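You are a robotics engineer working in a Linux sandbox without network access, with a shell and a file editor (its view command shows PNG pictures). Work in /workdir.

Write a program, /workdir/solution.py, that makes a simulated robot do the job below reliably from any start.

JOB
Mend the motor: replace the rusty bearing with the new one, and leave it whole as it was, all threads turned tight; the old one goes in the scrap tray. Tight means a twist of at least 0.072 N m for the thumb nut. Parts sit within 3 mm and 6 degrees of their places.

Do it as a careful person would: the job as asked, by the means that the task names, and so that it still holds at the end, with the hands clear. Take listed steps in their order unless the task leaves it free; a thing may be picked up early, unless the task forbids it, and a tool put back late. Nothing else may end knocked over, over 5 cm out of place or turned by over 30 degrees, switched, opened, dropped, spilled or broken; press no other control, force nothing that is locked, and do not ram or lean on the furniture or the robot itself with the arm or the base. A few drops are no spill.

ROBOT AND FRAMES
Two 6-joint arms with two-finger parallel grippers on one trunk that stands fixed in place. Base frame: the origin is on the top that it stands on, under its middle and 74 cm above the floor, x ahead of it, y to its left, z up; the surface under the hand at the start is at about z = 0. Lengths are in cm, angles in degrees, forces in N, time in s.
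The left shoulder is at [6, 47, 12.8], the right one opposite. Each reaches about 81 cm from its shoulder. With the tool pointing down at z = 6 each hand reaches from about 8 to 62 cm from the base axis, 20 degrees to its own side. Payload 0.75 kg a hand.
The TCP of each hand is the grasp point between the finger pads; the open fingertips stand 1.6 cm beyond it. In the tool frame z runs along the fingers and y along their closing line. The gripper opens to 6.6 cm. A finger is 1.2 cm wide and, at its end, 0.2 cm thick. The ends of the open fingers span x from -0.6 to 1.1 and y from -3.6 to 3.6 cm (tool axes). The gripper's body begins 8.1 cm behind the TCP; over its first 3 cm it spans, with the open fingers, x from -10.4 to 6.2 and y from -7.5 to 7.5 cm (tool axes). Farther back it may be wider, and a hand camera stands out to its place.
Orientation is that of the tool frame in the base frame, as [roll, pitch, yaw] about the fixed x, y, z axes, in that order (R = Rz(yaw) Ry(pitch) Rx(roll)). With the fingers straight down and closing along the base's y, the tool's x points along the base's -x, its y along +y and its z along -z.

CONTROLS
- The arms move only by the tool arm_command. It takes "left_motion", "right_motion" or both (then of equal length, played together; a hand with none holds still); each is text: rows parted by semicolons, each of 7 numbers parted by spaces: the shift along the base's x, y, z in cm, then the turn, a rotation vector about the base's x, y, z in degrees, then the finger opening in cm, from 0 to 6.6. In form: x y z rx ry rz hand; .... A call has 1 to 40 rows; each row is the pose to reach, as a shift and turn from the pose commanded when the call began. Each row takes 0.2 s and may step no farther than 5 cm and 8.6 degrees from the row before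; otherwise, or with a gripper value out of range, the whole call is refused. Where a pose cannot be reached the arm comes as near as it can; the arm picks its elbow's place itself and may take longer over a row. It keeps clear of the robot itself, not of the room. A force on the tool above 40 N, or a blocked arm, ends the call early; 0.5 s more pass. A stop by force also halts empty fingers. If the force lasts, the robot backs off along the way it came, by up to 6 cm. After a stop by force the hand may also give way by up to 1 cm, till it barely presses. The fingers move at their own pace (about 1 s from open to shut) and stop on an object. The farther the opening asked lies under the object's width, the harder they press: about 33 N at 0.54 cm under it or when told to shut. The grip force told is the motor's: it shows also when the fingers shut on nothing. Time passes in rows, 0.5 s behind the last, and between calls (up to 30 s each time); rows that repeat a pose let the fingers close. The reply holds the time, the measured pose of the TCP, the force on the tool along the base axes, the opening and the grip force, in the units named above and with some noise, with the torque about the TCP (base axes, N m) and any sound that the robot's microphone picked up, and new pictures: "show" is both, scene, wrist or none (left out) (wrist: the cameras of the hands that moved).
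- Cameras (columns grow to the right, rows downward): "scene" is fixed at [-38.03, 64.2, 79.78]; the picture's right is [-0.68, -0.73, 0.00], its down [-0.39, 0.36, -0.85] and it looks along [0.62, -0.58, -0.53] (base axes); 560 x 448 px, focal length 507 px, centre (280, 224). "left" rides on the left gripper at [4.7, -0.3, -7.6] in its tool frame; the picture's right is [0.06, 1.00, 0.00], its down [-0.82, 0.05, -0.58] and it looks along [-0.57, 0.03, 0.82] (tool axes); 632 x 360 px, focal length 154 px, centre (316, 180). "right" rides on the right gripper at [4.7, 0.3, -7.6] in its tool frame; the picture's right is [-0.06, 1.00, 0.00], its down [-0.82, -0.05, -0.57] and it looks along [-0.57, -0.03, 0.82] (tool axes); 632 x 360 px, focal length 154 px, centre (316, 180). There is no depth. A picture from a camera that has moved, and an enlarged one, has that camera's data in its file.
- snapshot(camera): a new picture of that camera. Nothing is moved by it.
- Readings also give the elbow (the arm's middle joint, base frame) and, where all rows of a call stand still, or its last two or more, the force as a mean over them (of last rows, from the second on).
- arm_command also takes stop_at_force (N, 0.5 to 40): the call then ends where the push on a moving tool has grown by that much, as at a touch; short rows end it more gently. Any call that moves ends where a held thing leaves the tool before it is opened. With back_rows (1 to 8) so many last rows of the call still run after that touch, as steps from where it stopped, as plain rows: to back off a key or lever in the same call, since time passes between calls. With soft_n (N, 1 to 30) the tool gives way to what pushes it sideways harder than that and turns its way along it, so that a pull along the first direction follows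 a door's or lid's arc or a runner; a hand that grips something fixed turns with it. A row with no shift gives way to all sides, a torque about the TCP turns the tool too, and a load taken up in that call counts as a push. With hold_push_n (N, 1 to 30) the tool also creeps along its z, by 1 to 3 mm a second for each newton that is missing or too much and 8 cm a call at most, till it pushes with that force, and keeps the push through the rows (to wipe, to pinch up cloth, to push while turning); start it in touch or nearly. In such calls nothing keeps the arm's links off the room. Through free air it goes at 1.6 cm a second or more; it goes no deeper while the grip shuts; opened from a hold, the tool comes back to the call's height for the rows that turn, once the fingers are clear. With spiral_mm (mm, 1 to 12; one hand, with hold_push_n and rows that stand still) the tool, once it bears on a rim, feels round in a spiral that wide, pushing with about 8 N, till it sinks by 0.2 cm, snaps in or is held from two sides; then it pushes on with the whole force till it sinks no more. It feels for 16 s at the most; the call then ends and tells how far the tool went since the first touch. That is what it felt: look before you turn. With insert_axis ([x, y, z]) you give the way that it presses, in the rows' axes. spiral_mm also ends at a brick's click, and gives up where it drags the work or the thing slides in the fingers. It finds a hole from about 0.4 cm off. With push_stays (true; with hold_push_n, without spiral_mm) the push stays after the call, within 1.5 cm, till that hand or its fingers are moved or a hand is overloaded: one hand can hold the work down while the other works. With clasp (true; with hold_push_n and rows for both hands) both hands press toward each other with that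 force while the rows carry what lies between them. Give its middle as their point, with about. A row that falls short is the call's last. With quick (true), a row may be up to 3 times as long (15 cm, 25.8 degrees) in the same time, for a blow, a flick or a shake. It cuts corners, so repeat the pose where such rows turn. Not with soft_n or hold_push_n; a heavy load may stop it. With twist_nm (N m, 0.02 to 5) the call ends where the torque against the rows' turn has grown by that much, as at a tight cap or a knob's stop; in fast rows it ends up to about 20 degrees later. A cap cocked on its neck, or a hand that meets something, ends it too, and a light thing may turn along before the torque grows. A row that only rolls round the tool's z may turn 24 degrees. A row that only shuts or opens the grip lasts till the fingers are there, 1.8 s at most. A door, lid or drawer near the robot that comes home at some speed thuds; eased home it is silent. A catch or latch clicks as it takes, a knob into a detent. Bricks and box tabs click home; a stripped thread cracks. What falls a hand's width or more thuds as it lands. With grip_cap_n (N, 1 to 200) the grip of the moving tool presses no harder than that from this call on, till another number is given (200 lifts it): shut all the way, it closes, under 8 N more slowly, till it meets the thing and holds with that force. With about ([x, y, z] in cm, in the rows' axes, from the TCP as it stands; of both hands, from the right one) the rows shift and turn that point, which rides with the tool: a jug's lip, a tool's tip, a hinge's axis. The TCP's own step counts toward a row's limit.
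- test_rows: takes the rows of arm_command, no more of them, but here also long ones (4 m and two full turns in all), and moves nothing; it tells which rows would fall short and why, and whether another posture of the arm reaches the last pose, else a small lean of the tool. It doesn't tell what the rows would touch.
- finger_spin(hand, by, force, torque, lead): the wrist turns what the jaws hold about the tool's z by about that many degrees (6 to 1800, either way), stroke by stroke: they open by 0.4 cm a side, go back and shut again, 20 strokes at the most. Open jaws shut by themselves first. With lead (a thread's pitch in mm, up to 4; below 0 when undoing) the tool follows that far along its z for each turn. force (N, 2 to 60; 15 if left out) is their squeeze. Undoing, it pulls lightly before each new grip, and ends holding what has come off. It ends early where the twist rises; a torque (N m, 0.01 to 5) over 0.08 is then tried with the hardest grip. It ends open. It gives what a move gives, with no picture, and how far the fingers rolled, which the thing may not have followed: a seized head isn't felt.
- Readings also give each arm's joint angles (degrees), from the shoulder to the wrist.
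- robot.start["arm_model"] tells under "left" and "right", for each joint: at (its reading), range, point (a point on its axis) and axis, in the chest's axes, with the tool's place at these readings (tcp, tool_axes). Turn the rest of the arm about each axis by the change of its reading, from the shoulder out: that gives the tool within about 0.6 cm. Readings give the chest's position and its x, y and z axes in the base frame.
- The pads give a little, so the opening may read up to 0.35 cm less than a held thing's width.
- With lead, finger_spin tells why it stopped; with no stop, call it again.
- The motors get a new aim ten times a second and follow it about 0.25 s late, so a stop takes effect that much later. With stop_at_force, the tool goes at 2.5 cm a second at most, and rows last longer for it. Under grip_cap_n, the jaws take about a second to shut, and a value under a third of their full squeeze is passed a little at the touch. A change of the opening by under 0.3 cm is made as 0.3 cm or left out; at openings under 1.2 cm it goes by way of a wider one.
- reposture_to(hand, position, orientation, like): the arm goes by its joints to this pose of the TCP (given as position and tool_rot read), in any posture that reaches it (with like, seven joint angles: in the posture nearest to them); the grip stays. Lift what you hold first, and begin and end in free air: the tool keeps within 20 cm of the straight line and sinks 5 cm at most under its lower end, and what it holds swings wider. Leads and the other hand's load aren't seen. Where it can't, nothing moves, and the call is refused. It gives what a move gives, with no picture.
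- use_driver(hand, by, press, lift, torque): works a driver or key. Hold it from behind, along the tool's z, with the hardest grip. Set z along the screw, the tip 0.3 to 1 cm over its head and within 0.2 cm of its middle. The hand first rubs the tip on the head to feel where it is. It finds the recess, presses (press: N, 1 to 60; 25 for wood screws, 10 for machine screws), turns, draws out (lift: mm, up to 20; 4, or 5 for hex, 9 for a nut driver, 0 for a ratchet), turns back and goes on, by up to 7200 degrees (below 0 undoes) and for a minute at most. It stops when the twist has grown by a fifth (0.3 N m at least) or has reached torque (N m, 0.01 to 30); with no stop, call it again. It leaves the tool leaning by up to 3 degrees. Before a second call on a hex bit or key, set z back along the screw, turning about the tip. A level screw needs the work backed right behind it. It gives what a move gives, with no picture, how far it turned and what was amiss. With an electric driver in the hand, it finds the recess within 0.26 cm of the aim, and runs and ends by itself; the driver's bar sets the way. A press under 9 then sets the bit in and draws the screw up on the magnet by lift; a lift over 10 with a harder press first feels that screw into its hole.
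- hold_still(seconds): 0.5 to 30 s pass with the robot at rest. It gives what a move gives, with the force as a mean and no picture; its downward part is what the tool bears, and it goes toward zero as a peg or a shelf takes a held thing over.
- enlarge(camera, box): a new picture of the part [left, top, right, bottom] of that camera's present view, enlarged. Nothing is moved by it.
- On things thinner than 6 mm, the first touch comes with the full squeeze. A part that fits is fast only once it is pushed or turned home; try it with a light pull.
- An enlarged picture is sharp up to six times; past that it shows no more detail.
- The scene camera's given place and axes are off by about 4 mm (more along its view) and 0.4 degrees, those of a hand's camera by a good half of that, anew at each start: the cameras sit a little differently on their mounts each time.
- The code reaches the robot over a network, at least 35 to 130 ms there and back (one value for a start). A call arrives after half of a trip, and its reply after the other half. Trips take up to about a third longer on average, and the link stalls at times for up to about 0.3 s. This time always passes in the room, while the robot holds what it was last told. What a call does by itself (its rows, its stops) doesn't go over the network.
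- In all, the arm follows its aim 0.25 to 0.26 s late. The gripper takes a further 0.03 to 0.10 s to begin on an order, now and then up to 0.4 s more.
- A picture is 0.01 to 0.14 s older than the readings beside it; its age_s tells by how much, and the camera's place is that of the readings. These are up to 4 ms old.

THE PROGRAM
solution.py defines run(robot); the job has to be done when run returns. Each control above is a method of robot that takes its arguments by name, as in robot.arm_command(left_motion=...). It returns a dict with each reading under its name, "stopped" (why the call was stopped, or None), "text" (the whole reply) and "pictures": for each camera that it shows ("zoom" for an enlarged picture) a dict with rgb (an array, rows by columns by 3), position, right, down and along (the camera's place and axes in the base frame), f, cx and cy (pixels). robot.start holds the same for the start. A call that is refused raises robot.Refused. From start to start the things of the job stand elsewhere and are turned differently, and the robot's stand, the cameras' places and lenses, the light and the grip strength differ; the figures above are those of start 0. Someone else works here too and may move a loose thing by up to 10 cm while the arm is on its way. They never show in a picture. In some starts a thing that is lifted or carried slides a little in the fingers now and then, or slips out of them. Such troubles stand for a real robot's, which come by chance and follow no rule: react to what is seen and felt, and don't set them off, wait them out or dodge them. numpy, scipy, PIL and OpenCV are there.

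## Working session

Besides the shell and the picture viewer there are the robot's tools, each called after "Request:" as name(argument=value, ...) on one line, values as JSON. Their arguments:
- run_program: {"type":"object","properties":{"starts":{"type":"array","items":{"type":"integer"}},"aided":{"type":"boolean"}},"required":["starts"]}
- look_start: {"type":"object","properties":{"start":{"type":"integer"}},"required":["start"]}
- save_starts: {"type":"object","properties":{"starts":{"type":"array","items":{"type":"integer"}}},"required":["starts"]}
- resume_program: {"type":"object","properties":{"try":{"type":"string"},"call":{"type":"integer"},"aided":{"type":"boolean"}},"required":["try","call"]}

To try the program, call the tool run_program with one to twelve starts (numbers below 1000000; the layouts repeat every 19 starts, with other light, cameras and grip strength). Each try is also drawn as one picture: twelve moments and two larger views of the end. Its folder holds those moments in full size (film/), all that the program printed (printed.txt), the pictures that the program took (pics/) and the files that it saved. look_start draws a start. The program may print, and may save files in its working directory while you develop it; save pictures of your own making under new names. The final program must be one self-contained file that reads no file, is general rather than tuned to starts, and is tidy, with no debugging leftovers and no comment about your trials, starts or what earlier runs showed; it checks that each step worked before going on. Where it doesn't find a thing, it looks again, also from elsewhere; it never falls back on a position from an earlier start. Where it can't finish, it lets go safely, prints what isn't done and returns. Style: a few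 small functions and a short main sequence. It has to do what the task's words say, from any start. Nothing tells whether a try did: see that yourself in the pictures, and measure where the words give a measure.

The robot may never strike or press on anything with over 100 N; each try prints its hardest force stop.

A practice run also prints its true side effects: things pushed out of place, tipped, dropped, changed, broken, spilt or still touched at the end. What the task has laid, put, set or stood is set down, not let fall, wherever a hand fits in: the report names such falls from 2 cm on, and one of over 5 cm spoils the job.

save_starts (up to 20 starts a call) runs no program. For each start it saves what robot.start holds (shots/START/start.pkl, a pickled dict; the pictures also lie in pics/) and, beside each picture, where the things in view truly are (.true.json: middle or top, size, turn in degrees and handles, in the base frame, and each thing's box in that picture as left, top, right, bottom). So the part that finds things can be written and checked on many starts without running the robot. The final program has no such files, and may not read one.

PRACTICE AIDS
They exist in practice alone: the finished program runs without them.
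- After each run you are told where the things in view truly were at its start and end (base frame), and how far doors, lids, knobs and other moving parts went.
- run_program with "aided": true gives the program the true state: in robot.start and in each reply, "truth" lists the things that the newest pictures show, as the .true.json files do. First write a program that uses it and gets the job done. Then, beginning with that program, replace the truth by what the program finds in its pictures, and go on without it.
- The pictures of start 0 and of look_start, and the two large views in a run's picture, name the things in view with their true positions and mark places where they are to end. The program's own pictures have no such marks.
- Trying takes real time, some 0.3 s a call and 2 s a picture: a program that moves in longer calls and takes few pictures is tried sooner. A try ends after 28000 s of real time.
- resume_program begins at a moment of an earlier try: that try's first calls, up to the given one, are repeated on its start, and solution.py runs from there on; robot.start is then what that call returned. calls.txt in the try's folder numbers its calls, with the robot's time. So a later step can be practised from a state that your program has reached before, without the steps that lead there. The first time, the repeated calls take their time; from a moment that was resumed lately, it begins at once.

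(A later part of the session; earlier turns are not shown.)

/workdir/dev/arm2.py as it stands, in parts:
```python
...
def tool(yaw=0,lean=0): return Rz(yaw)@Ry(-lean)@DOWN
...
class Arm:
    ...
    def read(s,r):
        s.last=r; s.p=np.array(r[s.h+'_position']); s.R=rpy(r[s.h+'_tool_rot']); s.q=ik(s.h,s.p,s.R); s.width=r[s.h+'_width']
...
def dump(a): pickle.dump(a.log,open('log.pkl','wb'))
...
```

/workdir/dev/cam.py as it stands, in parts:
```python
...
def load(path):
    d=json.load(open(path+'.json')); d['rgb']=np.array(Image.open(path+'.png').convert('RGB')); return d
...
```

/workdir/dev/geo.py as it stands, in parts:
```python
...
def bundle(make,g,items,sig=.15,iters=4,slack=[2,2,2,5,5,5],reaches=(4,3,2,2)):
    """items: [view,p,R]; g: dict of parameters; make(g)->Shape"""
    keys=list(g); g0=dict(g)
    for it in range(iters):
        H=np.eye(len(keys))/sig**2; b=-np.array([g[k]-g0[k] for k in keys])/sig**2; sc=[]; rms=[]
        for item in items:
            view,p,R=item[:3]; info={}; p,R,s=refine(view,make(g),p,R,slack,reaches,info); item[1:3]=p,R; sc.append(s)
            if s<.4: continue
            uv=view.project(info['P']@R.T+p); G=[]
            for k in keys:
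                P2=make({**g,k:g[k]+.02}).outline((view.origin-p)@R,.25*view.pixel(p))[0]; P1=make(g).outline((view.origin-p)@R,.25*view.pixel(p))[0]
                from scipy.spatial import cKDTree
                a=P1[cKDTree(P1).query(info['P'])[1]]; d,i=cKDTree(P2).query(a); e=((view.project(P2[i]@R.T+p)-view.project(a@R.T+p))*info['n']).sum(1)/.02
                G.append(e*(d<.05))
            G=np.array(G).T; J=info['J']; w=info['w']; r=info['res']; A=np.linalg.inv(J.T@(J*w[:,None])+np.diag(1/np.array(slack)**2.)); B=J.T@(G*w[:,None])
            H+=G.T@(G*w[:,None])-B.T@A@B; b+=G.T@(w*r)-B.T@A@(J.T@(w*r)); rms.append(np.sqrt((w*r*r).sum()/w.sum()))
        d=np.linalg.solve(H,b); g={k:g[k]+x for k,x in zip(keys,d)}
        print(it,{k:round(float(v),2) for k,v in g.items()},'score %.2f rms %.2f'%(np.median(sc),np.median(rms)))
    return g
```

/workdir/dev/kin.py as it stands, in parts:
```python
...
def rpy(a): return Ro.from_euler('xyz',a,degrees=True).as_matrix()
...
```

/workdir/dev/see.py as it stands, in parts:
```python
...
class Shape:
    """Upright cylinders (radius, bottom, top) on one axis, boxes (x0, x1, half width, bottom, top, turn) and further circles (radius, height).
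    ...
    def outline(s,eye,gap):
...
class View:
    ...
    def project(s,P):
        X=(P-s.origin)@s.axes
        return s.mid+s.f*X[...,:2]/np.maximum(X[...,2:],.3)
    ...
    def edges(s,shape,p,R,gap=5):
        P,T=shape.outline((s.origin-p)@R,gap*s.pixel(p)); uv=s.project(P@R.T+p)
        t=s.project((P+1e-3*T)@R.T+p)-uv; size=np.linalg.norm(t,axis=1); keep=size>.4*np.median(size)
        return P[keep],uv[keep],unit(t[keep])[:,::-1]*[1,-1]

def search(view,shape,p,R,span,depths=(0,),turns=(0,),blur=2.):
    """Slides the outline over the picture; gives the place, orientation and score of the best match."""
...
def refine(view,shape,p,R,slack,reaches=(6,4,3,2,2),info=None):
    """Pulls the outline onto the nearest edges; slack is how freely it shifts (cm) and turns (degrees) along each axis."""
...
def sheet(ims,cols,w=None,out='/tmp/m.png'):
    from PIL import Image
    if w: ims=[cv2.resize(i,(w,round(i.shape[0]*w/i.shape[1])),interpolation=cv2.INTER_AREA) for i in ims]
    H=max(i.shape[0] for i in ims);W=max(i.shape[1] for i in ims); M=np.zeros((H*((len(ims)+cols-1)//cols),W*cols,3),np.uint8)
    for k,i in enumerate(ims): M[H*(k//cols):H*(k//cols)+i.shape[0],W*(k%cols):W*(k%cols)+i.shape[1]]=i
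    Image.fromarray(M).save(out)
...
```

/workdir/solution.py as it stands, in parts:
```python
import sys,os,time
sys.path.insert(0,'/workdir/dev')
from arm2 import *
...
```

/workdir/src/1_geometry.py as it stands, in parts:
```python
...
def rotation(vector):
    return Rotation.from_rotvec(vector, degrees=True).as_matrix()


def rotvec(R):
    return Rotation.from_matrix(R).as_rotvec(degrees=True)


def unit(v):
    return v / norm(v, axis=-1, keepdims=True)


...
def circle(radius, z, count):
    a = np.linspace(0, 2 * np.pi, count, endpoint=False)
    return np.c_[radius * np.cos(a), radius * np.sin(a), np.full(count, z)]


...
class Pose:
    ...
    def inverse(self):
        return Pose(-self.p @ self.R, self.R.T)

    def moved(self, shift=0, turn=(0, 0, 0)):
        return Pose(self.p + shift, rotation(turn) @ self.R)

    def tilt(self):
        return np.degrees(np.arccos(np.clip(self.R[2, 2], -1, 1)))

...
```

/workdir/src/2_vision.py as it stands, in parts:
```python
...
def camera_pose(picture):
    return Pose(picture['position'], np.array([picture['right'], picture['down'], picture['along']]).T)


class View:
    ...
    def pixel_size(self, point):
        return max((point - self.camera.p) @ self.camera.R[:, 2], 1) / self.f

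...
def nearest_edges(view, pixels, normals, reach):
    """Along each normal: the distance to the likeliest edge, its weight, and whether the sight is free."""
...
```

```bash
cd /workdir/dev; cat > core.py <<'E'
import glob,pickle,sys,json,time
sys.path.insert(0,'/workdir/dev')
for f in sorted(glob.glob('/workdir/src/[0-9]*.py')): exec(compile(open(f).read(),f,'exec'))
from see import sheet
import kin
np.set_printoptions(precision=2,suppress=True,linewidth=200)
def draw(view,items,k=1,gap=6):
    im=cv2.resize(view.rgb,None,fx=k,fy=k,interpolation=cv2.INTER_CUBIC)
    cs,_=cv2.findContours((view.free<.5).astype(np.uint8),cv2.RETR_LIST,cv2.CHAIN_APPROX_NONE); cv2.drawContours(im,[c*k for c in cs],-1,(255,0,255),1)
    for shape,pose in items:
        for u,v in (view.edges(shape,pose,gap)[1]+.5)*k-.5:
            if abs(u)<1e4 and abs(v)<1e4: cv2.circle(im,(int(round(u*4)),int(round(v*4))),4,(0,255,255),-1,cv2.LINE_AA,2)
    return im
def bundle(make,g,items,sig=.15,iters=4,slack=(2,2,2,5,5,5),reaches=(4,3,2,2),least=.4,fixed=()):
    """items: [view,pose(,slack)]; g: parameters; make(g)->Shape"""
    from scipy.spatial import cKDTree
    keys=[k for k in g if k not in fixed]; g0=dict(g)
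    for it in range(iters):
        H=np.eye(len(keys))/sig**2; b=-np.array([g[k]-g0[k] for k in keys])/sig**2; sc=[]; rms=[]
        for item in items:
            view,pose=item[:2]; sl=np.array(item[2] if len(item)>2 else slack,float); sh=make(g)
            pose,s=refine(view,sh,pose,sl,reaches); item[1]=pose; sc.append(s)
            if s<least: continue
            P,uv,n=view.edges(sh,pose,4); r,w,_=nearest_edges(view,uv,n,reaches[-1]); w=w/(1+(3*r/reaches[-1])**2)**2/4
            J=np.stack([((view.project(pose.moved(d[:3],d[3:])(P))-uv)*n).sum(1)/1e-3 for d in 1e-3*np.eye(6)],1)
            eye=pose.inverse()(view.camera.p); gap=.25*view.pixel_size(pose.p); P1=sh.outline(eye,gap)[0]; a=P1[cKDTree(P1).query(P)[1]]; G=[]
            for k in keys:
                P2=make({**g,k:g[k]+.02}).outline(eye,gap)[0]; d,i=cKDTree(P2).query(a)
                G.append(((view.project(pose(P2[i]))-view.project(pose(a)))*n).sum(1)/.02*(d<.06))
            G=np.array(G).T; A=np.linalg.inv(J.T@(J*w[:,None])+np.diag(1/sl**2)); B=J.T@(G*w[:,None])
            H+=G.T@(G*w[:,None])-B.T@A@B; b+=G.T@(w*r)-B.T@A@(J.T@(w*r)); rms.append(np.sqrt((w*r*r).sum()/w.sum()))
        g={**g,**{k:g[k]+x for k,x in zip(keys,np.linalg.solve(H,b))}}
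        if it>=iters-2: print(it,{k:round(float(v),3) for k,v in g.items()},'score',np.round(sc,2),'rms %.2f'%np.median(rms))
    return g
E
cat > tips.py <<'E'
from core import *
def fingertips(g,w=6.6):
    L=[]
    for s in (-1,1):
        A,B=(g['xa'],s*w/2,1.64),(g['xb'],s*w/2,1.64); A2=(g['xa'],s*(w/2+g['t']),1.64)
        L+=[(A,B),(B,(g['xc'],s*w/2,0)),(A,A2),(A2,(g['xd'],s*(w/2+g['yd']),0.6))]
    return Shape(lines=L)
g=dict(xa=.77,xb=-.21,t=.2,xc=-.65,xd=1.03,yd=.55)
items=[]
for s in (0,6,7,13,15):
    D=pickle.load(open(f'/workdir/runs/026_start{s}/cal.pkl','rb')); st=D['start']
    for v in D['views']:
        if 'tips' not in v: continue
        h=v['h']; mount=Pose(st[h+'_position'],kin.rpy(st[h+'_tool_rot'])).inverse()@camera_pose(st['pictures'][h])
        view=View(v['tips'],mount); sh=fingertips(g)
        p,sc=search(view,sh,Pose(),.7,depths=np.arange(-.5,.51,.1)); items.append([view,p,(.3,.3,.3,.2,.2,.2)])
g=bundle(fingertips,g,items,iters=6,reaches=(8,6,4,3,2),fixed=('xa','yd'),least=.3)
for v,p,_ in items: print(p.p,rotvec(p.R))
print(np.mean([i[1].p for i in items],0))
sheet([draw(v,[(fingertips(g),p)]) for v,p,_ in items[:4]],2)
E
python3 tips.py
```

```text
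4 {'xa': 0.77, 'xb': -0.229, 't': 0.155, 'xc': -0.545, 'xd': 0.995, 'yd': 0.55} score [0.81 0.78 0.82 0.77 0.76 0.85 0.79 0.78 0.77 0.77] rms 0.23
5 {'xa': 0.77, 'xb': -0.233, 't': 0.154, 'xc': -0.525, 'xd': 0.994, 'yd': 0.55} score [0.92 0.9  0.96 0.94 0.91 0.93 0.95 0.93 0.99 0.93] rms 0.24
[ 0.06 -0.21 -0.01] [-0.04 -0.05  0.03]
[-0.11  0.01  0.49] [ 0.11  0.03 -0.17]
[ 0.25 -0.14  0.02] [-0.04  0.06  0.08]
[ 0.09 -0.06 -0.31] [0.01 0.02 0.02]
[-0.09 -0.07 -0.02] [-0.03  0.08  0.08]
[ 0.31 -0.29 -0.01] [ 0.05  0.05 -0.08]
[ 0.34 -0.19 -0.22] [-0.03  0.01 -0.02]
[ 0.14 -0.24 -0.11] [-0.04  0.03  0.06]
[ 0.28 -0.42 -0.4 ] [-0.17 -0.04  0.28]
[-0.03  0.06  0.13] [0.01 0.04 0.03]
[ 0.12 -0.15 -0.04]
```

View /tmp/m.png

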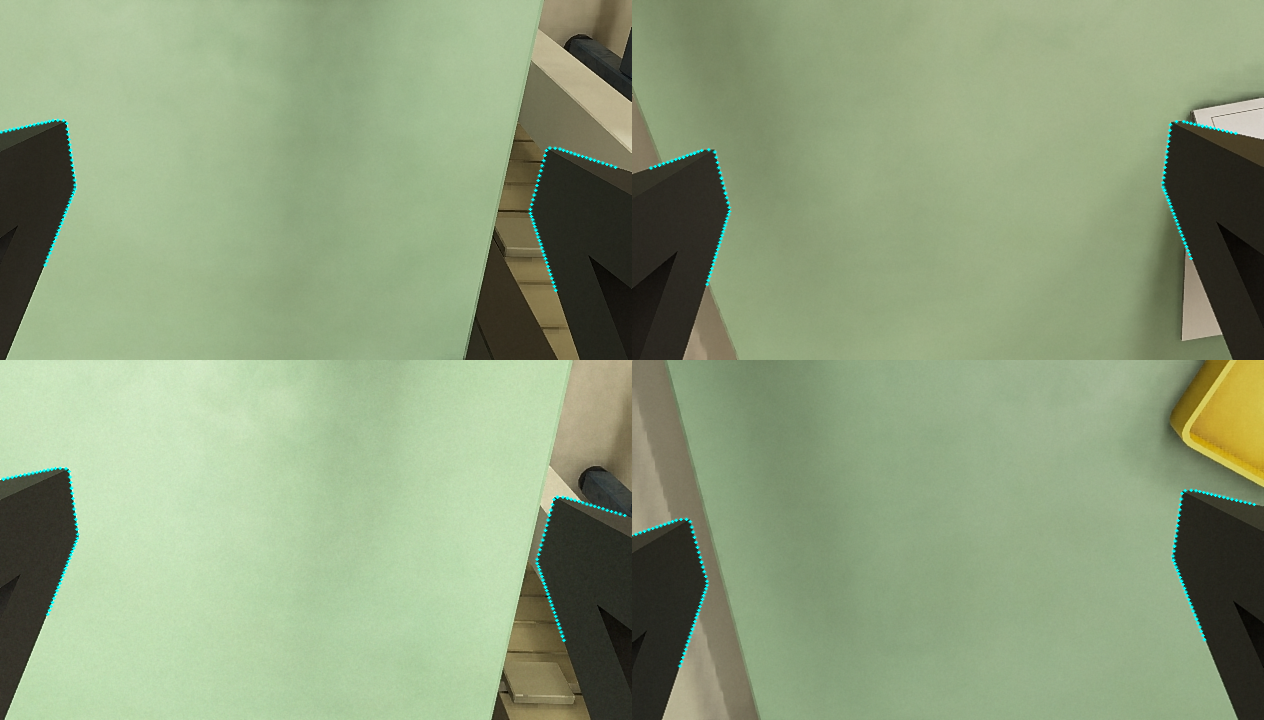

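```bash
cd /workdir/dev; cat > cal4.py <<'E'
from core import *
def fingertips(w=6.6):
    L=[]
    for s in (-1,1):
        A,B,A2=(.77,s*w/2,1.64),(-.235,s*w/2,1.64),(.77,s*(w/2+.155),1.64)
        L+=[(A,B),(B,(-.51,s*w/2,0)),(A,A2),(A2,(.994,s*(w/2+.55),0.6))]
    return Shape(lines=L)
def hull(w,s): return np.array([(x,s*(w/2+y),z) for z,xs,ys in ((1.7,(-.27,.8),(0,.2)),(-4,(-1.3,2.2),(0,2.4)),(-6.5,(-2,2.4),(0,4))) for x in xs for y in ys])
CT=17.8
COWL=Shape([(6.68,0,8.58),(1.5,8.58,10.08)],rings=[(0,0,5.94,8.58)])
BULK=[(0,0,6.68,9.22,CT),(0,0,6.3,.7,9.2),(-7.5,0,3,3,7.5)]
PLATE=Shape(boxes=[(-8.57,8.57,8.57,0,.76,0)],bulk=BULK)
MOTOR=Shape([(6.68,9.22,CT),(1.5,CT,19.3)],PLATE.boxes,[(0,0,5.94,CT)],bulk=BULK[1:])
def fit(view,m):
    t,_=search(view,COWL,m.moved(9.22*Z),4.5,depths=(-1.5,-.75,0,.75,1.5)); top=t(8.58*Z)
    b,_=search(view,PLATE,Pose(top-CT*Z,m.R),2.5,turns=range(-9,10,3))
    up=unit(top-b.p); return refine(view,MOTOR,Pose(top-CT*up,b.R).moved(turn=np.degrees(np.cross(Z,up))),[2,2,2,5,5,5])
if __name__=='__main__':
  out=[];ims=[]
  for s in (0,6,7,13,15):
    D=pickle.load(open(f'/workdir/runs/026_start{s}/cal.pkl','rb')); st=D['start']
    for h in ('left','right'):
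        V=[v for v in D['views'] if v['h']==h]; nom=Pose(st[h+'_position'],kin.rpy(st[h+'_tool_rot'])).inverse()@camera_pose(st['pictures'][h])
        view=View(V[-1]['tips'],nom); p,sc=search(view,fingertips(),Pose(),.7,depths=np.arange(-.6,.61,.1)); p,sc=refine(view,fingertips(),p,(.3,.3,.3,.2,.2,.2)); mount=p.inverse()@nom
        for k,v in enumerate(V):
            T=camera_pose(v['zoom'])@nom.inverse(); view=View(v['zoom'],T@mount,[T(hull(v['w'],i)) for i in (-1,1)])
            pose,sc=fit(view,Pose([*v['m'],0])); out.append(dict(s=s,h=h,k=k,q=kin.ik(h,T.p,T.R),mount=(mount.p,mount.R),rel=((view.camera.inverse()@pose).p,(view.camera.inverse()@pose).R),sc=sc,m=v['m']))
            if s==7 and h=='left' and k in (1,2,4,5): ims.append(draw(view,[(MOTOR,pose)]))
        print(s,h,np.array([o['sc'] for o in out[-10:]]))
  pickle.dump(out,open('/tmp/fits4.pkl','wb')); sheet(ims,2)
E
python3 cal4.py; cat > cal5.py <<'E'
from core import *
F=[f for f in pickle.load(open('/tmp/fits4.pkl','rb')) if f['sc']>.78]
KEY=np.vstack([circle(10,0,4),circle(6.7,17.8,4)])
arms=sorted({(f['s'],f['h']) for f in F})
def lever(h,q):
    p,R=kin.fk(h,q); e=kin.SH[h]+kin.Rz(q[0])@kin.Ry(q[1])@kin.UP; w=p-R[:,2]*kin.HAND; r=lambda x:(kin.Rz(-q[0])@(x-kin.SH[h]))[0]
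    m=w+R[:,2]*9
    return np.array([0,(.6*r(e)+r(m))/50,(r(m)-r(e))/30,0,(r(m)-r(w))/9,0])
for f in F: f['lev']=lever(f['h'],f['q'])
def err(x,f,use):
    o=x[9+6*arms.index((f['s'],f['h'])):][:6]; cam=Pose(*kin.fk(f['h'],f['q']+o+use*f['lev']*[0,x[3],x[4],0,x[5],0]))@Pose(x[:3])@Pose(*f['mount'])
    a=cam.inverse()(KEY+[*f['m'],0]); b=Pose(*f['rel'])(KEY)
    return (unit(a)-unit(b)).ravel()/.002,(cam@Pose(*f['rel']))(17.8*Z)-[*f['m'],17.8]
for use in (0,1):
    r=least_squares(lambda x:np.concatenate([x/4]+[err(x,f,use)[0] for f in F]),np.zeros(9+6*len(arms)),loss='soft_l1'); x=r.x
    print('use',use,'cost',r.cost,'mount shift',x[:3],'sag',x[3:6])
    for i,a in enumerate(arms):
        E=[err(x,f,use) for f in F if (f['s'],f['h'])==a]; print(a,len(E),x[9+6*i:][:6],'rms',np.sqrt(np.mean([e[0]**2 for e in E])).round(2),np.sqrt(np.mean([e[1]**2 for e in E],0)))
E
python3 cal5.py
```

```text
0 left [0.66 0.91 0.96 0.92 0.95 0.98 0.5  0.69 0.84 0.66]
0 right [0.89 0.88 0.87 0.89 0.5  0.95 0.94 0.96 0.44 0.97]
6 left [0.74 0.94 0.95 0.61 0.94 0.95 0.54 0.56 0.39 0.74]
6 right [0.81 0.91 0.96 0.96 0.95 0.95 0.63 0.7  0.8  0.88]
7 left [0.94 0.94 0.92 0.91 0.86 0.96 0.54 0.63 0.73 0.92]
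7 right [0.81 0.97 0.98 0.95 0.96 0.96 0.86 0.74 0.77 0.65]
13 left [0.58 0.9  0.93 0.92 0.34 0.93 0.56 0.59 0.75 0.59]
13 right [0.64 0.94 0.97 0.96 0.89 0.93 0.96 0.7  0.68 0.67]
15 left [0.68 0.9  0.93 0.88 0.94 0.94 0.91 0.69 0.83 0.71]
15 right [0.66 0.95 0.49 0.9  0.94 0.92 0.97 0.66 0.75 0.78]
use 0 cost 1022.5780321340031 mount shift [ 0.11 -0.01 -0.08] sag [-0. -0.  0.]
(0, 'left') 6 [-0.45  1.12 -1.24  2.34  1.64  0.53] rms 1.97 [0.05 0.19 0.21]
(0, 'right') 8 [ 0.55 -0.88  1.13  2.13 -3.25  4.08] rms 1.54 [0.14 0.26 0.24]
(6, 'left') 4 [ 0.57  1.15 -1.68  0.13  2.98  1.47] rms 0.93 [0.04 0.09 0.09]
(6, 'right') 8 [ 0.16 -0.08 -0.25 -1.36  1.34  0.66] rms 1.8 [0.12 0.16 0.22]
(7, 'left') 7 [ 0.23 -1.12  0.84 -2.5  -1.59  0.45] rms 7.91 [0.07 0.2  0.13]
(7, 'right') 7 [-1.02 -0.11 -0.26  1.25  1.98 -4.67] rms 0.83 [0.07 0.18 0.16]
(13, 'left') 4 [-1.3   0.22 -0.43  2.82 -0.74 -1.88] rms 0.56 [0.07 0.04 0.09]
(13, 'right') 6 [ 0.95  0.2  -0.5  -2.3   0.46 -0.07] rms 1.06 [0.06 0.08 0.09]
(15, 'left') 7 [-0.28 -0.34  0.37  0.74 -0.21 -1.93] rms 0.77 [0.1  0.13 0.09]
(15, 'right') 5 [ 0.87  0.75 -1.33 -3.47  1.51  2.03] rms 0.74 [0.04 0.03 0.07]
use 1 cost 945.8204305824611 mount shift [ 0.19 -0.   -0.19] sag [-0.51  0.95 -0.69]
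(0, 'left') 6 [-0.45  1.83 -2.37  2.34  1.76  0.54] rms 1.32 [0.03 0.2  0.1 ]
(0, 'right') 8 [ 0.5  -0.16 -0.06  2.22 -3.13  4.05] rms 1.7 [0.13 0.25 0.27]
(6, 'left') 4 [ 0.58  1.92 -2.79  0.12  3.09  1.5 ] rms 0.9 [0.03 0.09 0.09]
(6, 'right') 8 [ 0.13  0.91 -1.89 -1.34  1.85  0.62] rms 1.42 [0.12 0.18 0.16]
(7, 'left') 7 [ 0.27 -0.47 -0.28 -2.58 -1.5   0.46] rms 7.88 [0.04 0.19 0.14]
(7, 'right') 7 [-1.05  0.62 -1.4   1.3   2.11 -4.69] rms 0.93 [0.05 0.18 0.19]
(13, 'left') 4 [-1.3   0.94 -1.55  2.83 -0.64 -1.87] rms 0.5 [0.05 0.02 0.06]
(13, 'right') 6 [ 0.95  1.14 -1.93 -2.31  0.78 -0.07] rms 0.95 [0.06 0.08 0.1 ]
(15, 'left') 7 [-0.28  0.98 -1.69  0.74  0.5  -1.93] rms 0.66 [0.14 0.23 0.14]
(15, 'right') 5 [ 0.87  1.45 -2.42 -3.49  1.57  2.06] rms 0.75 [0.05 0.03 0.04]
```

View /tmp/m.png

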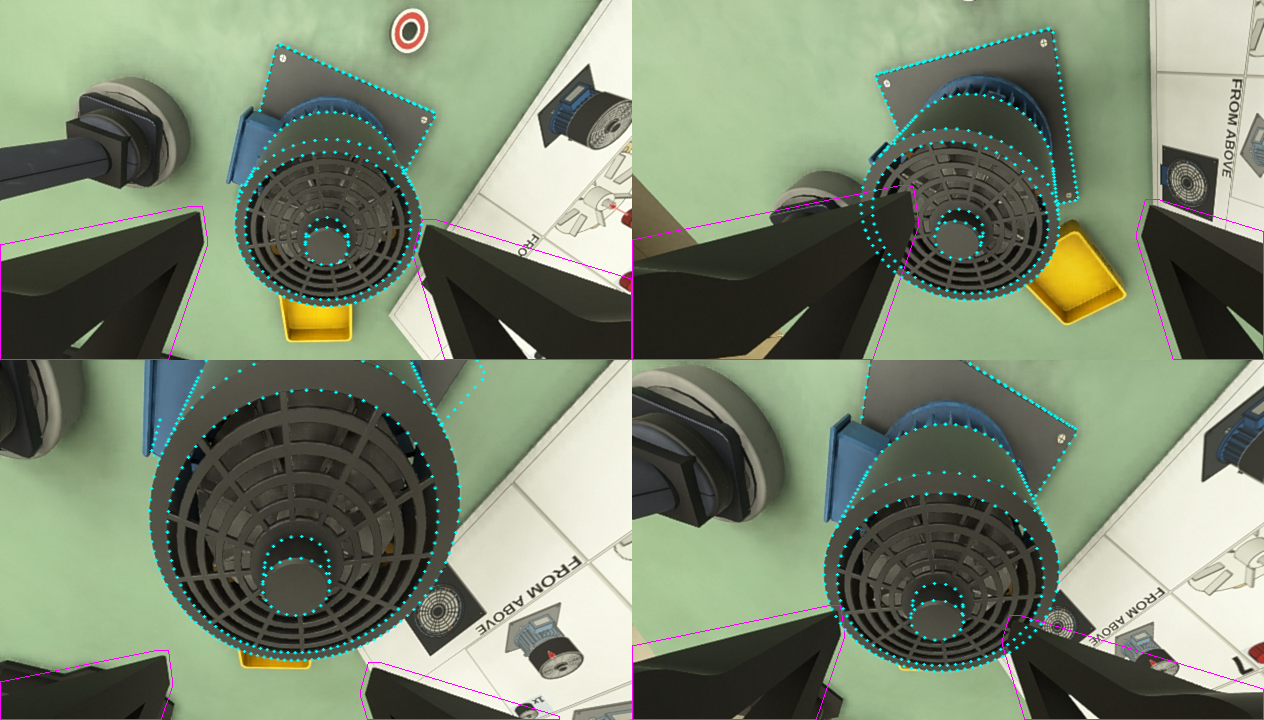

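```bash
cd /workdir/dev; cat > old.py <<'E'
from core import *
from cal4 import hull
from PIL import Image
st=pickle.load(open('/workdir/shots/0/start.pkl','rb')); h='right'
NOM=Pose(st[h+'_position'],kin.rpy(st[h+'_tool_rot'])).inverse()@camera_pose(st['pictures'][h]); MOUNT=Pose([-.11,.01,.49]).inverse()@NOM; OFF=np.array([0.55,-0.88,1.13,2.13,-3.25,4.08])
def load(run,n,w=None):
    f=f'/workdir/runs/{run:03d}_start0/pics/{n:03d}_zoom'; c=json.load(open(f+'.json')); c['rgb']=np.array(Image.open(f+'.png').convert('RGB'))
    cam=camera_pose(c)
    if cam.p[2]>70: return View(c,cam)
    T=cam@NOM.inverse(); T=Pose(*kin.fk(h,kin.ik(h,T.p,T.R)+OFF)); v=View(c,T@MOUNT,[T(hull(w,s)) for s in (-1,1)] if w else ()); v.tool=T; return v
def at(view,uv,z,top=0,yaw=0,k=632/520):
    d=view.camera.R@np.r_[(np.array(uv)*view.rgb.shape[1]/520-view.centre)/view.f,1]
    if z<0: z=view.tool.p[2]+z
    return Pose(view.camera.p+d*(z-view.camera.p[2])/d[2]-top*Z,rotation(yaw*Z))
def start(view,shape,pose,span=.6,turns=(0,),deep=1.):
    scene=view.f>2000
    p,s=search(view,shape,pose,span,depths=(0,) if scene else np.linspace(-deep,deep,9),turns=turns); sl=(.3,.3,.3,1,1,3) if scene else (1,1,1,3,3,3)
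    return [view,refine(view,shape,p,sl)[0],sl]
E
cat > g1.py <<'E'
from old import *
ims=[]
mk=lambda g:Shape([(g['r'],0,g['h'])],rings=[(0,0,g['b'],g['h'])]); g=dict(r=1.,h=1.2,b=.44)
I=[start(v,mk(g),at(v,uv,z,1.2)) for v,uv,z in [(load(9,51,6.6),(252,222),17.1),(load(9,57,3),(270,213),17.1),(load(9,61,1.9),(267,208),17.1),(load(10,87,1.9),(267,208),-.5),(load(10,93,3),(308,232),1.2)]]
g=bundle(mk,g,I,fixed=('r',)); ims+=[draw(i[0],[(mk(g),i[1])]) for i in I[1::3]]; print([i[1].p for i in I],[round(i[1].tilt(),1) for i in I])
mk=lambda g:Shape([(g['r'],g['n'],g['h']),(g['nr'],0,g['n'])],rings=[(0,0,g['b'],g['h'])]); g=dict(r=.85,h=1.8,n=.6,nr=.6,b=.28)
I=[start(v,mk(g),at(v,uv,z,1.8)) for v,uv,z in [(load(13,237,2.8),(257,84),1.8),(load(13,298,2.8),(263,60),1.8),(load(13,243,2.8),(267,110),13.4),(load(13,304,2.8),(271,100),13.4),(load(14,365),(430,125),1.8),(load(15,411),(456,116),1.8),(load(20,551),(425,208),1.8)]]
g=bundle(mk,g,I,fixed=('h',)); ims+=[draw(i[0],[(mk(g),i[1])]) for i in I[2::3]]; print([i[1].p for i in I],[round(i[1].tilt(),1) for i in I])
mk=lambda g:Shape([(g['r'],0,g['h'])],rings=[(0,0,g[k],g['h']) for k in 'abc']); g=dict(r=1.6,h=1.6,a=1.3,b=.87,c=.62)
I=[start(v,mk(g),at(v,uv,z,1.6)) for v,uv,z in [(load(15,447,6.6),(259,120),1.6),(load(15,451,4.6),(270,113),1.6),(load(15,456,3.1),(262,148),1.6),(load(17,516),(278,226),13),(load(20,551),(272,273),13)]]
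g=bundle(mk,g,I,fixed=('r',)); ims+=[draw(i[0],[(mk(g),i[1])]) for i in I[1:4:2]]; print([i[1].p for i in I],[round(i[1].tilt(),1) for i in I])
I=[start(v,mk(g),at(v,uv,z,1.6)) for v,uv,z in [(load(14,408,6.6),(265,157),13),(load(15,416,4.6),(268,142),13),(load(15,431,3.1),(262,141),-.2),(load(14,409),(277,190),13)]]
g=bundle(mk,g,I,fixed=('r',)); ims+=[draw(i[0],[(mk(g),i[1])]) for i in I[0:3:2]]; print([i[1].p for i in I],[round(i[1].tilt(),1) for i in I])
sheet(ims,2)
E
python3 g1.py
```

```text
2 {'r': 1.0, 'h': 1.156, 'b': 0.43} score [0.87 0.89 0.94 0.75 0.94] rms 0.27
3 {'r': 1.0, 'h': 1.149, 'b': 0.429} score [0.86 0.9  0.94 0.75 0.93] rms 0.25
[array([25.11, -0.87, 16.19]), array([25.1 , -0.86, 16.2 ]), array([25.09, -0.87, 16.18]), array([ 14.38, -18.41,   1.1 ]), array([ 14.33, -18.44,   0.07])] [np.float64(0.2), np.float64(0.3), np.float64(0.3), np.float64(1.9), np.float64(0.2)]
2 {'r': 0.85, 'h': 1.8, 'n': 0.586, 'nr': 0.629, 'b': 0.285} score [0.95 0.9  0.8  0.87 0.66 0.69 0.62] rms 0.27
3 {'r': 0.851, 'h': 1.8, 'n': 0.578, 'nr': 0.637, 'b': 0.286} score [0.94 0.9  0.81 0.89 0.65 0.7  0.64] rms 0.27
[array([ 31.01, -13.17,  -0.4 ]), array([ 34.67, -18.7 ,  -0.41]), array([22.44,  4.06, 11.42]), array([30.54, -0.43, 11.3 ]), array([ 35.03, -20.2 ,  -0.04]), array([ 34.98, -20.17,  -0.02]), array([ 34.97, -20.15,  -0.  ])] [np.float64(1.7), np.float64(1.6), np.float64(1.5), np.float64(1.6), np.float64(0.7), np.float64(0.6), np.float64(0.5)]
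2 {'r': 1.6, 'h': 1.557, 'a': 1.302, 'b': 0.896, 'c': 0.613} score [0.91 0.93 0.97 0.74 0.79] rms 0.26
3 {'r': 1.6, 'h': 1.544, 'a': 1.302, 'b': 0.897, 'c': 0.612} score [0.92 0.93 0.96 0.75 0.82] rms 0.25
[array([ 9.72, -6.82,  0.2 ]), array([ 9.68, -6.79,  0.27]), array([ 9.79, -6.93,  0.27]), array([25.09, -1.46, 11.77]), array([25.24, -1.63, 11.61])] [np.float64(0.1), np.float64(0.4), np.float64(0.2), np.float64(0.5), np.float64(0.5)]
2 {'r': 1.6, 'h': 1.518, 'a': 1.308, 'b': 0.895, 'c': 0.617} score [0.86 0.79 0.85 0.85] rms 0.29
3 {'r': 1.6, 'h': 1.515, 'a': 1.308, 'b': 0.895, 'c': 0.618} score [0.86 0.8  0.86 0.86] rms 0.29
[array([25.03, -0.8 , 11.78]), array([24.99, -0.74, 11.74]), array([25.19, -0.58, 19.35]), array([25.22, -1.63, 11.66])] [np.float64(0.4), np.float64(0.2), np.float64(0.5), np.float64(0.6)]
```

View /tmp/m.png

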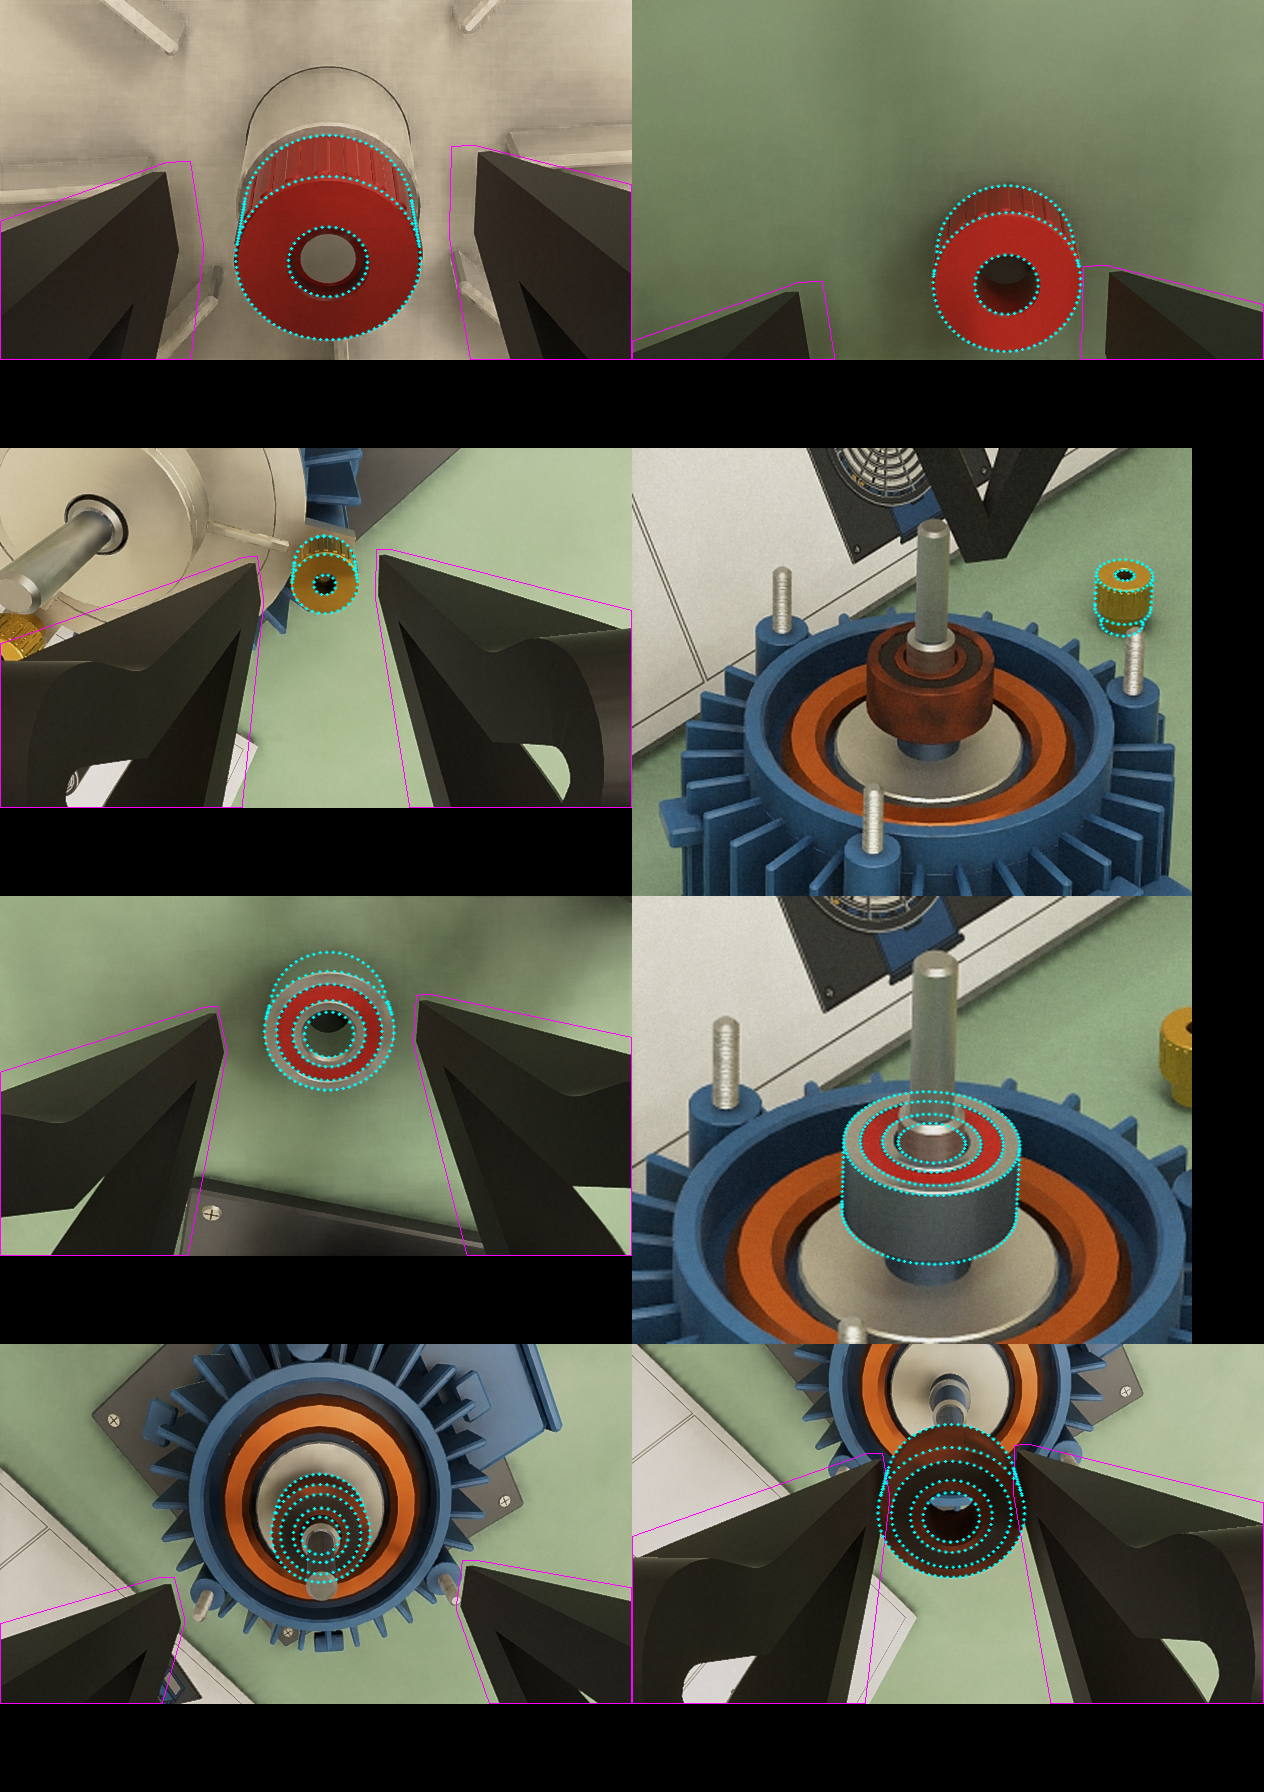

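```bash
cd /workdir/dev; cat > g2.py <<'E'
from old import *
ims=[]
mk=lambda g:Shape([(g['r'],0,g['t']),(g['hr'],g['t'],g['h'])],boxes=[(g['b0'],g['b1'],g['bw'],g['t'],g['bh'],a) for a in range(0,360,45)],rings=[(0,0,g['b'],g['h'])])
g=dict(r=5.2,t=.2,hr=1.1,h=2.2,b0=2.4,b1=5.1,bw=.08,bh=1.2,b=.43)
I=[start(v,mk(g),at(v,uv,z,2.2),turns=range(-21,24,3)) for v,uv,z in [(load(10,98,4),(263,135),15.9),(load(10,103,3.2),(274,180),15.9),(load(10,122,2.1),(262,215),-.1),(load(10,129,3.3),(276,153),2.2),(load(10,82),(279,247),15.9)]]
g=bundle(mk,g,I,fixed=('r','t'),iters=7,reaches=(6,4,3,2),least=.3); ims+=[draw(i[0],[(mk(g),i[1])]) for i in (I[0],I[2],I[3],I[4])]; print([i[1].p for i in I],[rotvec(i[1].R) for i in I])
A=(0,120,240)
mk=lambda g:Shape([(g['r'],g['d0'],1.),(g['br'],1.,g['h'])],boxes=[(4.5,g['e1'],g['ew'],g['d0'],1.,a) for a in A],rings=[(0,0,g['b'],g['h']),(0,0,g['g'],1.)]+[(*(rotation(a*Z)@X*5.4)[:2],g['eh'],1.) for a in A])
g=dict(r=4.6,d0=.5,br=2.1,h=2.9,e1=6.1,ew=.6,b=.7,g=3.8,eh=.3)
I=[start(v,mk(g),at(v,uv,z,2.9),turns=range(-60,60,3)) for v,uv,z in [(load(10,136,6.6),(262,180),13.5),(load(13,362,6.6),(258,66),13.5),(load(14,368,5.6),(268,110),13.5),(load(14,385,4.2),(262,188),-.3),(load(14,365),(271,181),13.5),(load(14,400),(263,104),3),(load(20,551),(265,62),20)]]
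g=bundle(mk,g,I,fixed=(),iters=7,reaches=(6,4,3,2),least=.3); ims+=[draw(i[0],[(mk(g),i[1])]) for i in (I[0],I[1],I[3],I[4])]; print([i[1].p for i in I],[rotvec(i[1].R) for i in I])
sheet(ims,2)
E
python3 g2.py
```

```text
5 {'r': 5.2, 't': 0.2, 'hr': 1.095, 'h': 2.186, 'b0': 2.406, 'b1': 5.102, 'bw': 0.088, 'bh': 1.171, 'b': 0.427} score [0.88 0.47 0.76 0.9  0.71] rms 0.29
6 {'r': 5.2, 't': 0.2, 'hr': 1.094, 'h': 2.183, 'b0': 2.406, 'b1': 5.103, 'bw': 0.089, 'bh': 1.169, 'b': 0.425} score [0.88 0.48 0.76 0.89 0.71] rms 0.28
[array([25.06, -0.82, 13.96]), array([25.02, -0.84, 14.  ]), array([  4.99, -27.53,   1.51]), array([  5.  , -27.59,  -0.1 ]), array([24.54, -0.9 , 14.56])] [array([-0.05,  0.07,  0.7 ]), array([0.16, 0.77, 0.78]), array([ 0.01,  0.98, -0.14]), array([ 0.12,  0.12, -0.13]), array([-0.23, -0.06,  0.1 ])]
5 {'r': 4.641, 'd0': 0.447, 'br': 2.119, 'h': 2.892, 'e1': 6.116, 'ew': 0.61, 'b': 0.679, 'g': 3.82, 'eh': 0.298} score [0.79 0.78 0.66 0.55 0.67 0.49 0.41] rms 0.28
6 {'r': 4.647, 'd0': 0.448, 'br': 2.121, 'h': 2.89, 'e1': 6.113, 'ew': 0.613, 'b': 0.679, 'g': 3.825, 'eh': 0.299} score [0.79 0.78 0.67 0.56 0.67 0.56 0.42] rms 0.28
[array([24.98, -0.84, 11.08]), array([24.96, -0.82, 11.13]), array([24.97, -0.82, 11.04]), array([25.12, -0.73, 15.38]), array([24.23, -0.58, 11.86]), array([ 27.25, -55.95,   1.14]), array([25.83, -2.02, 17.72])] [array([-0.15,  0.4 ,  0.78]), array([-0.26,  0.44,  0.54]), array([ 0.06,  0.33, 36.14]), array([ 0.23, -1.11, 56.84]), array([-0.31, -0.14,  1.38]), array([-0.64, -0.38,  0.69]), array([0.74, 0.05, 4.18])]
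```

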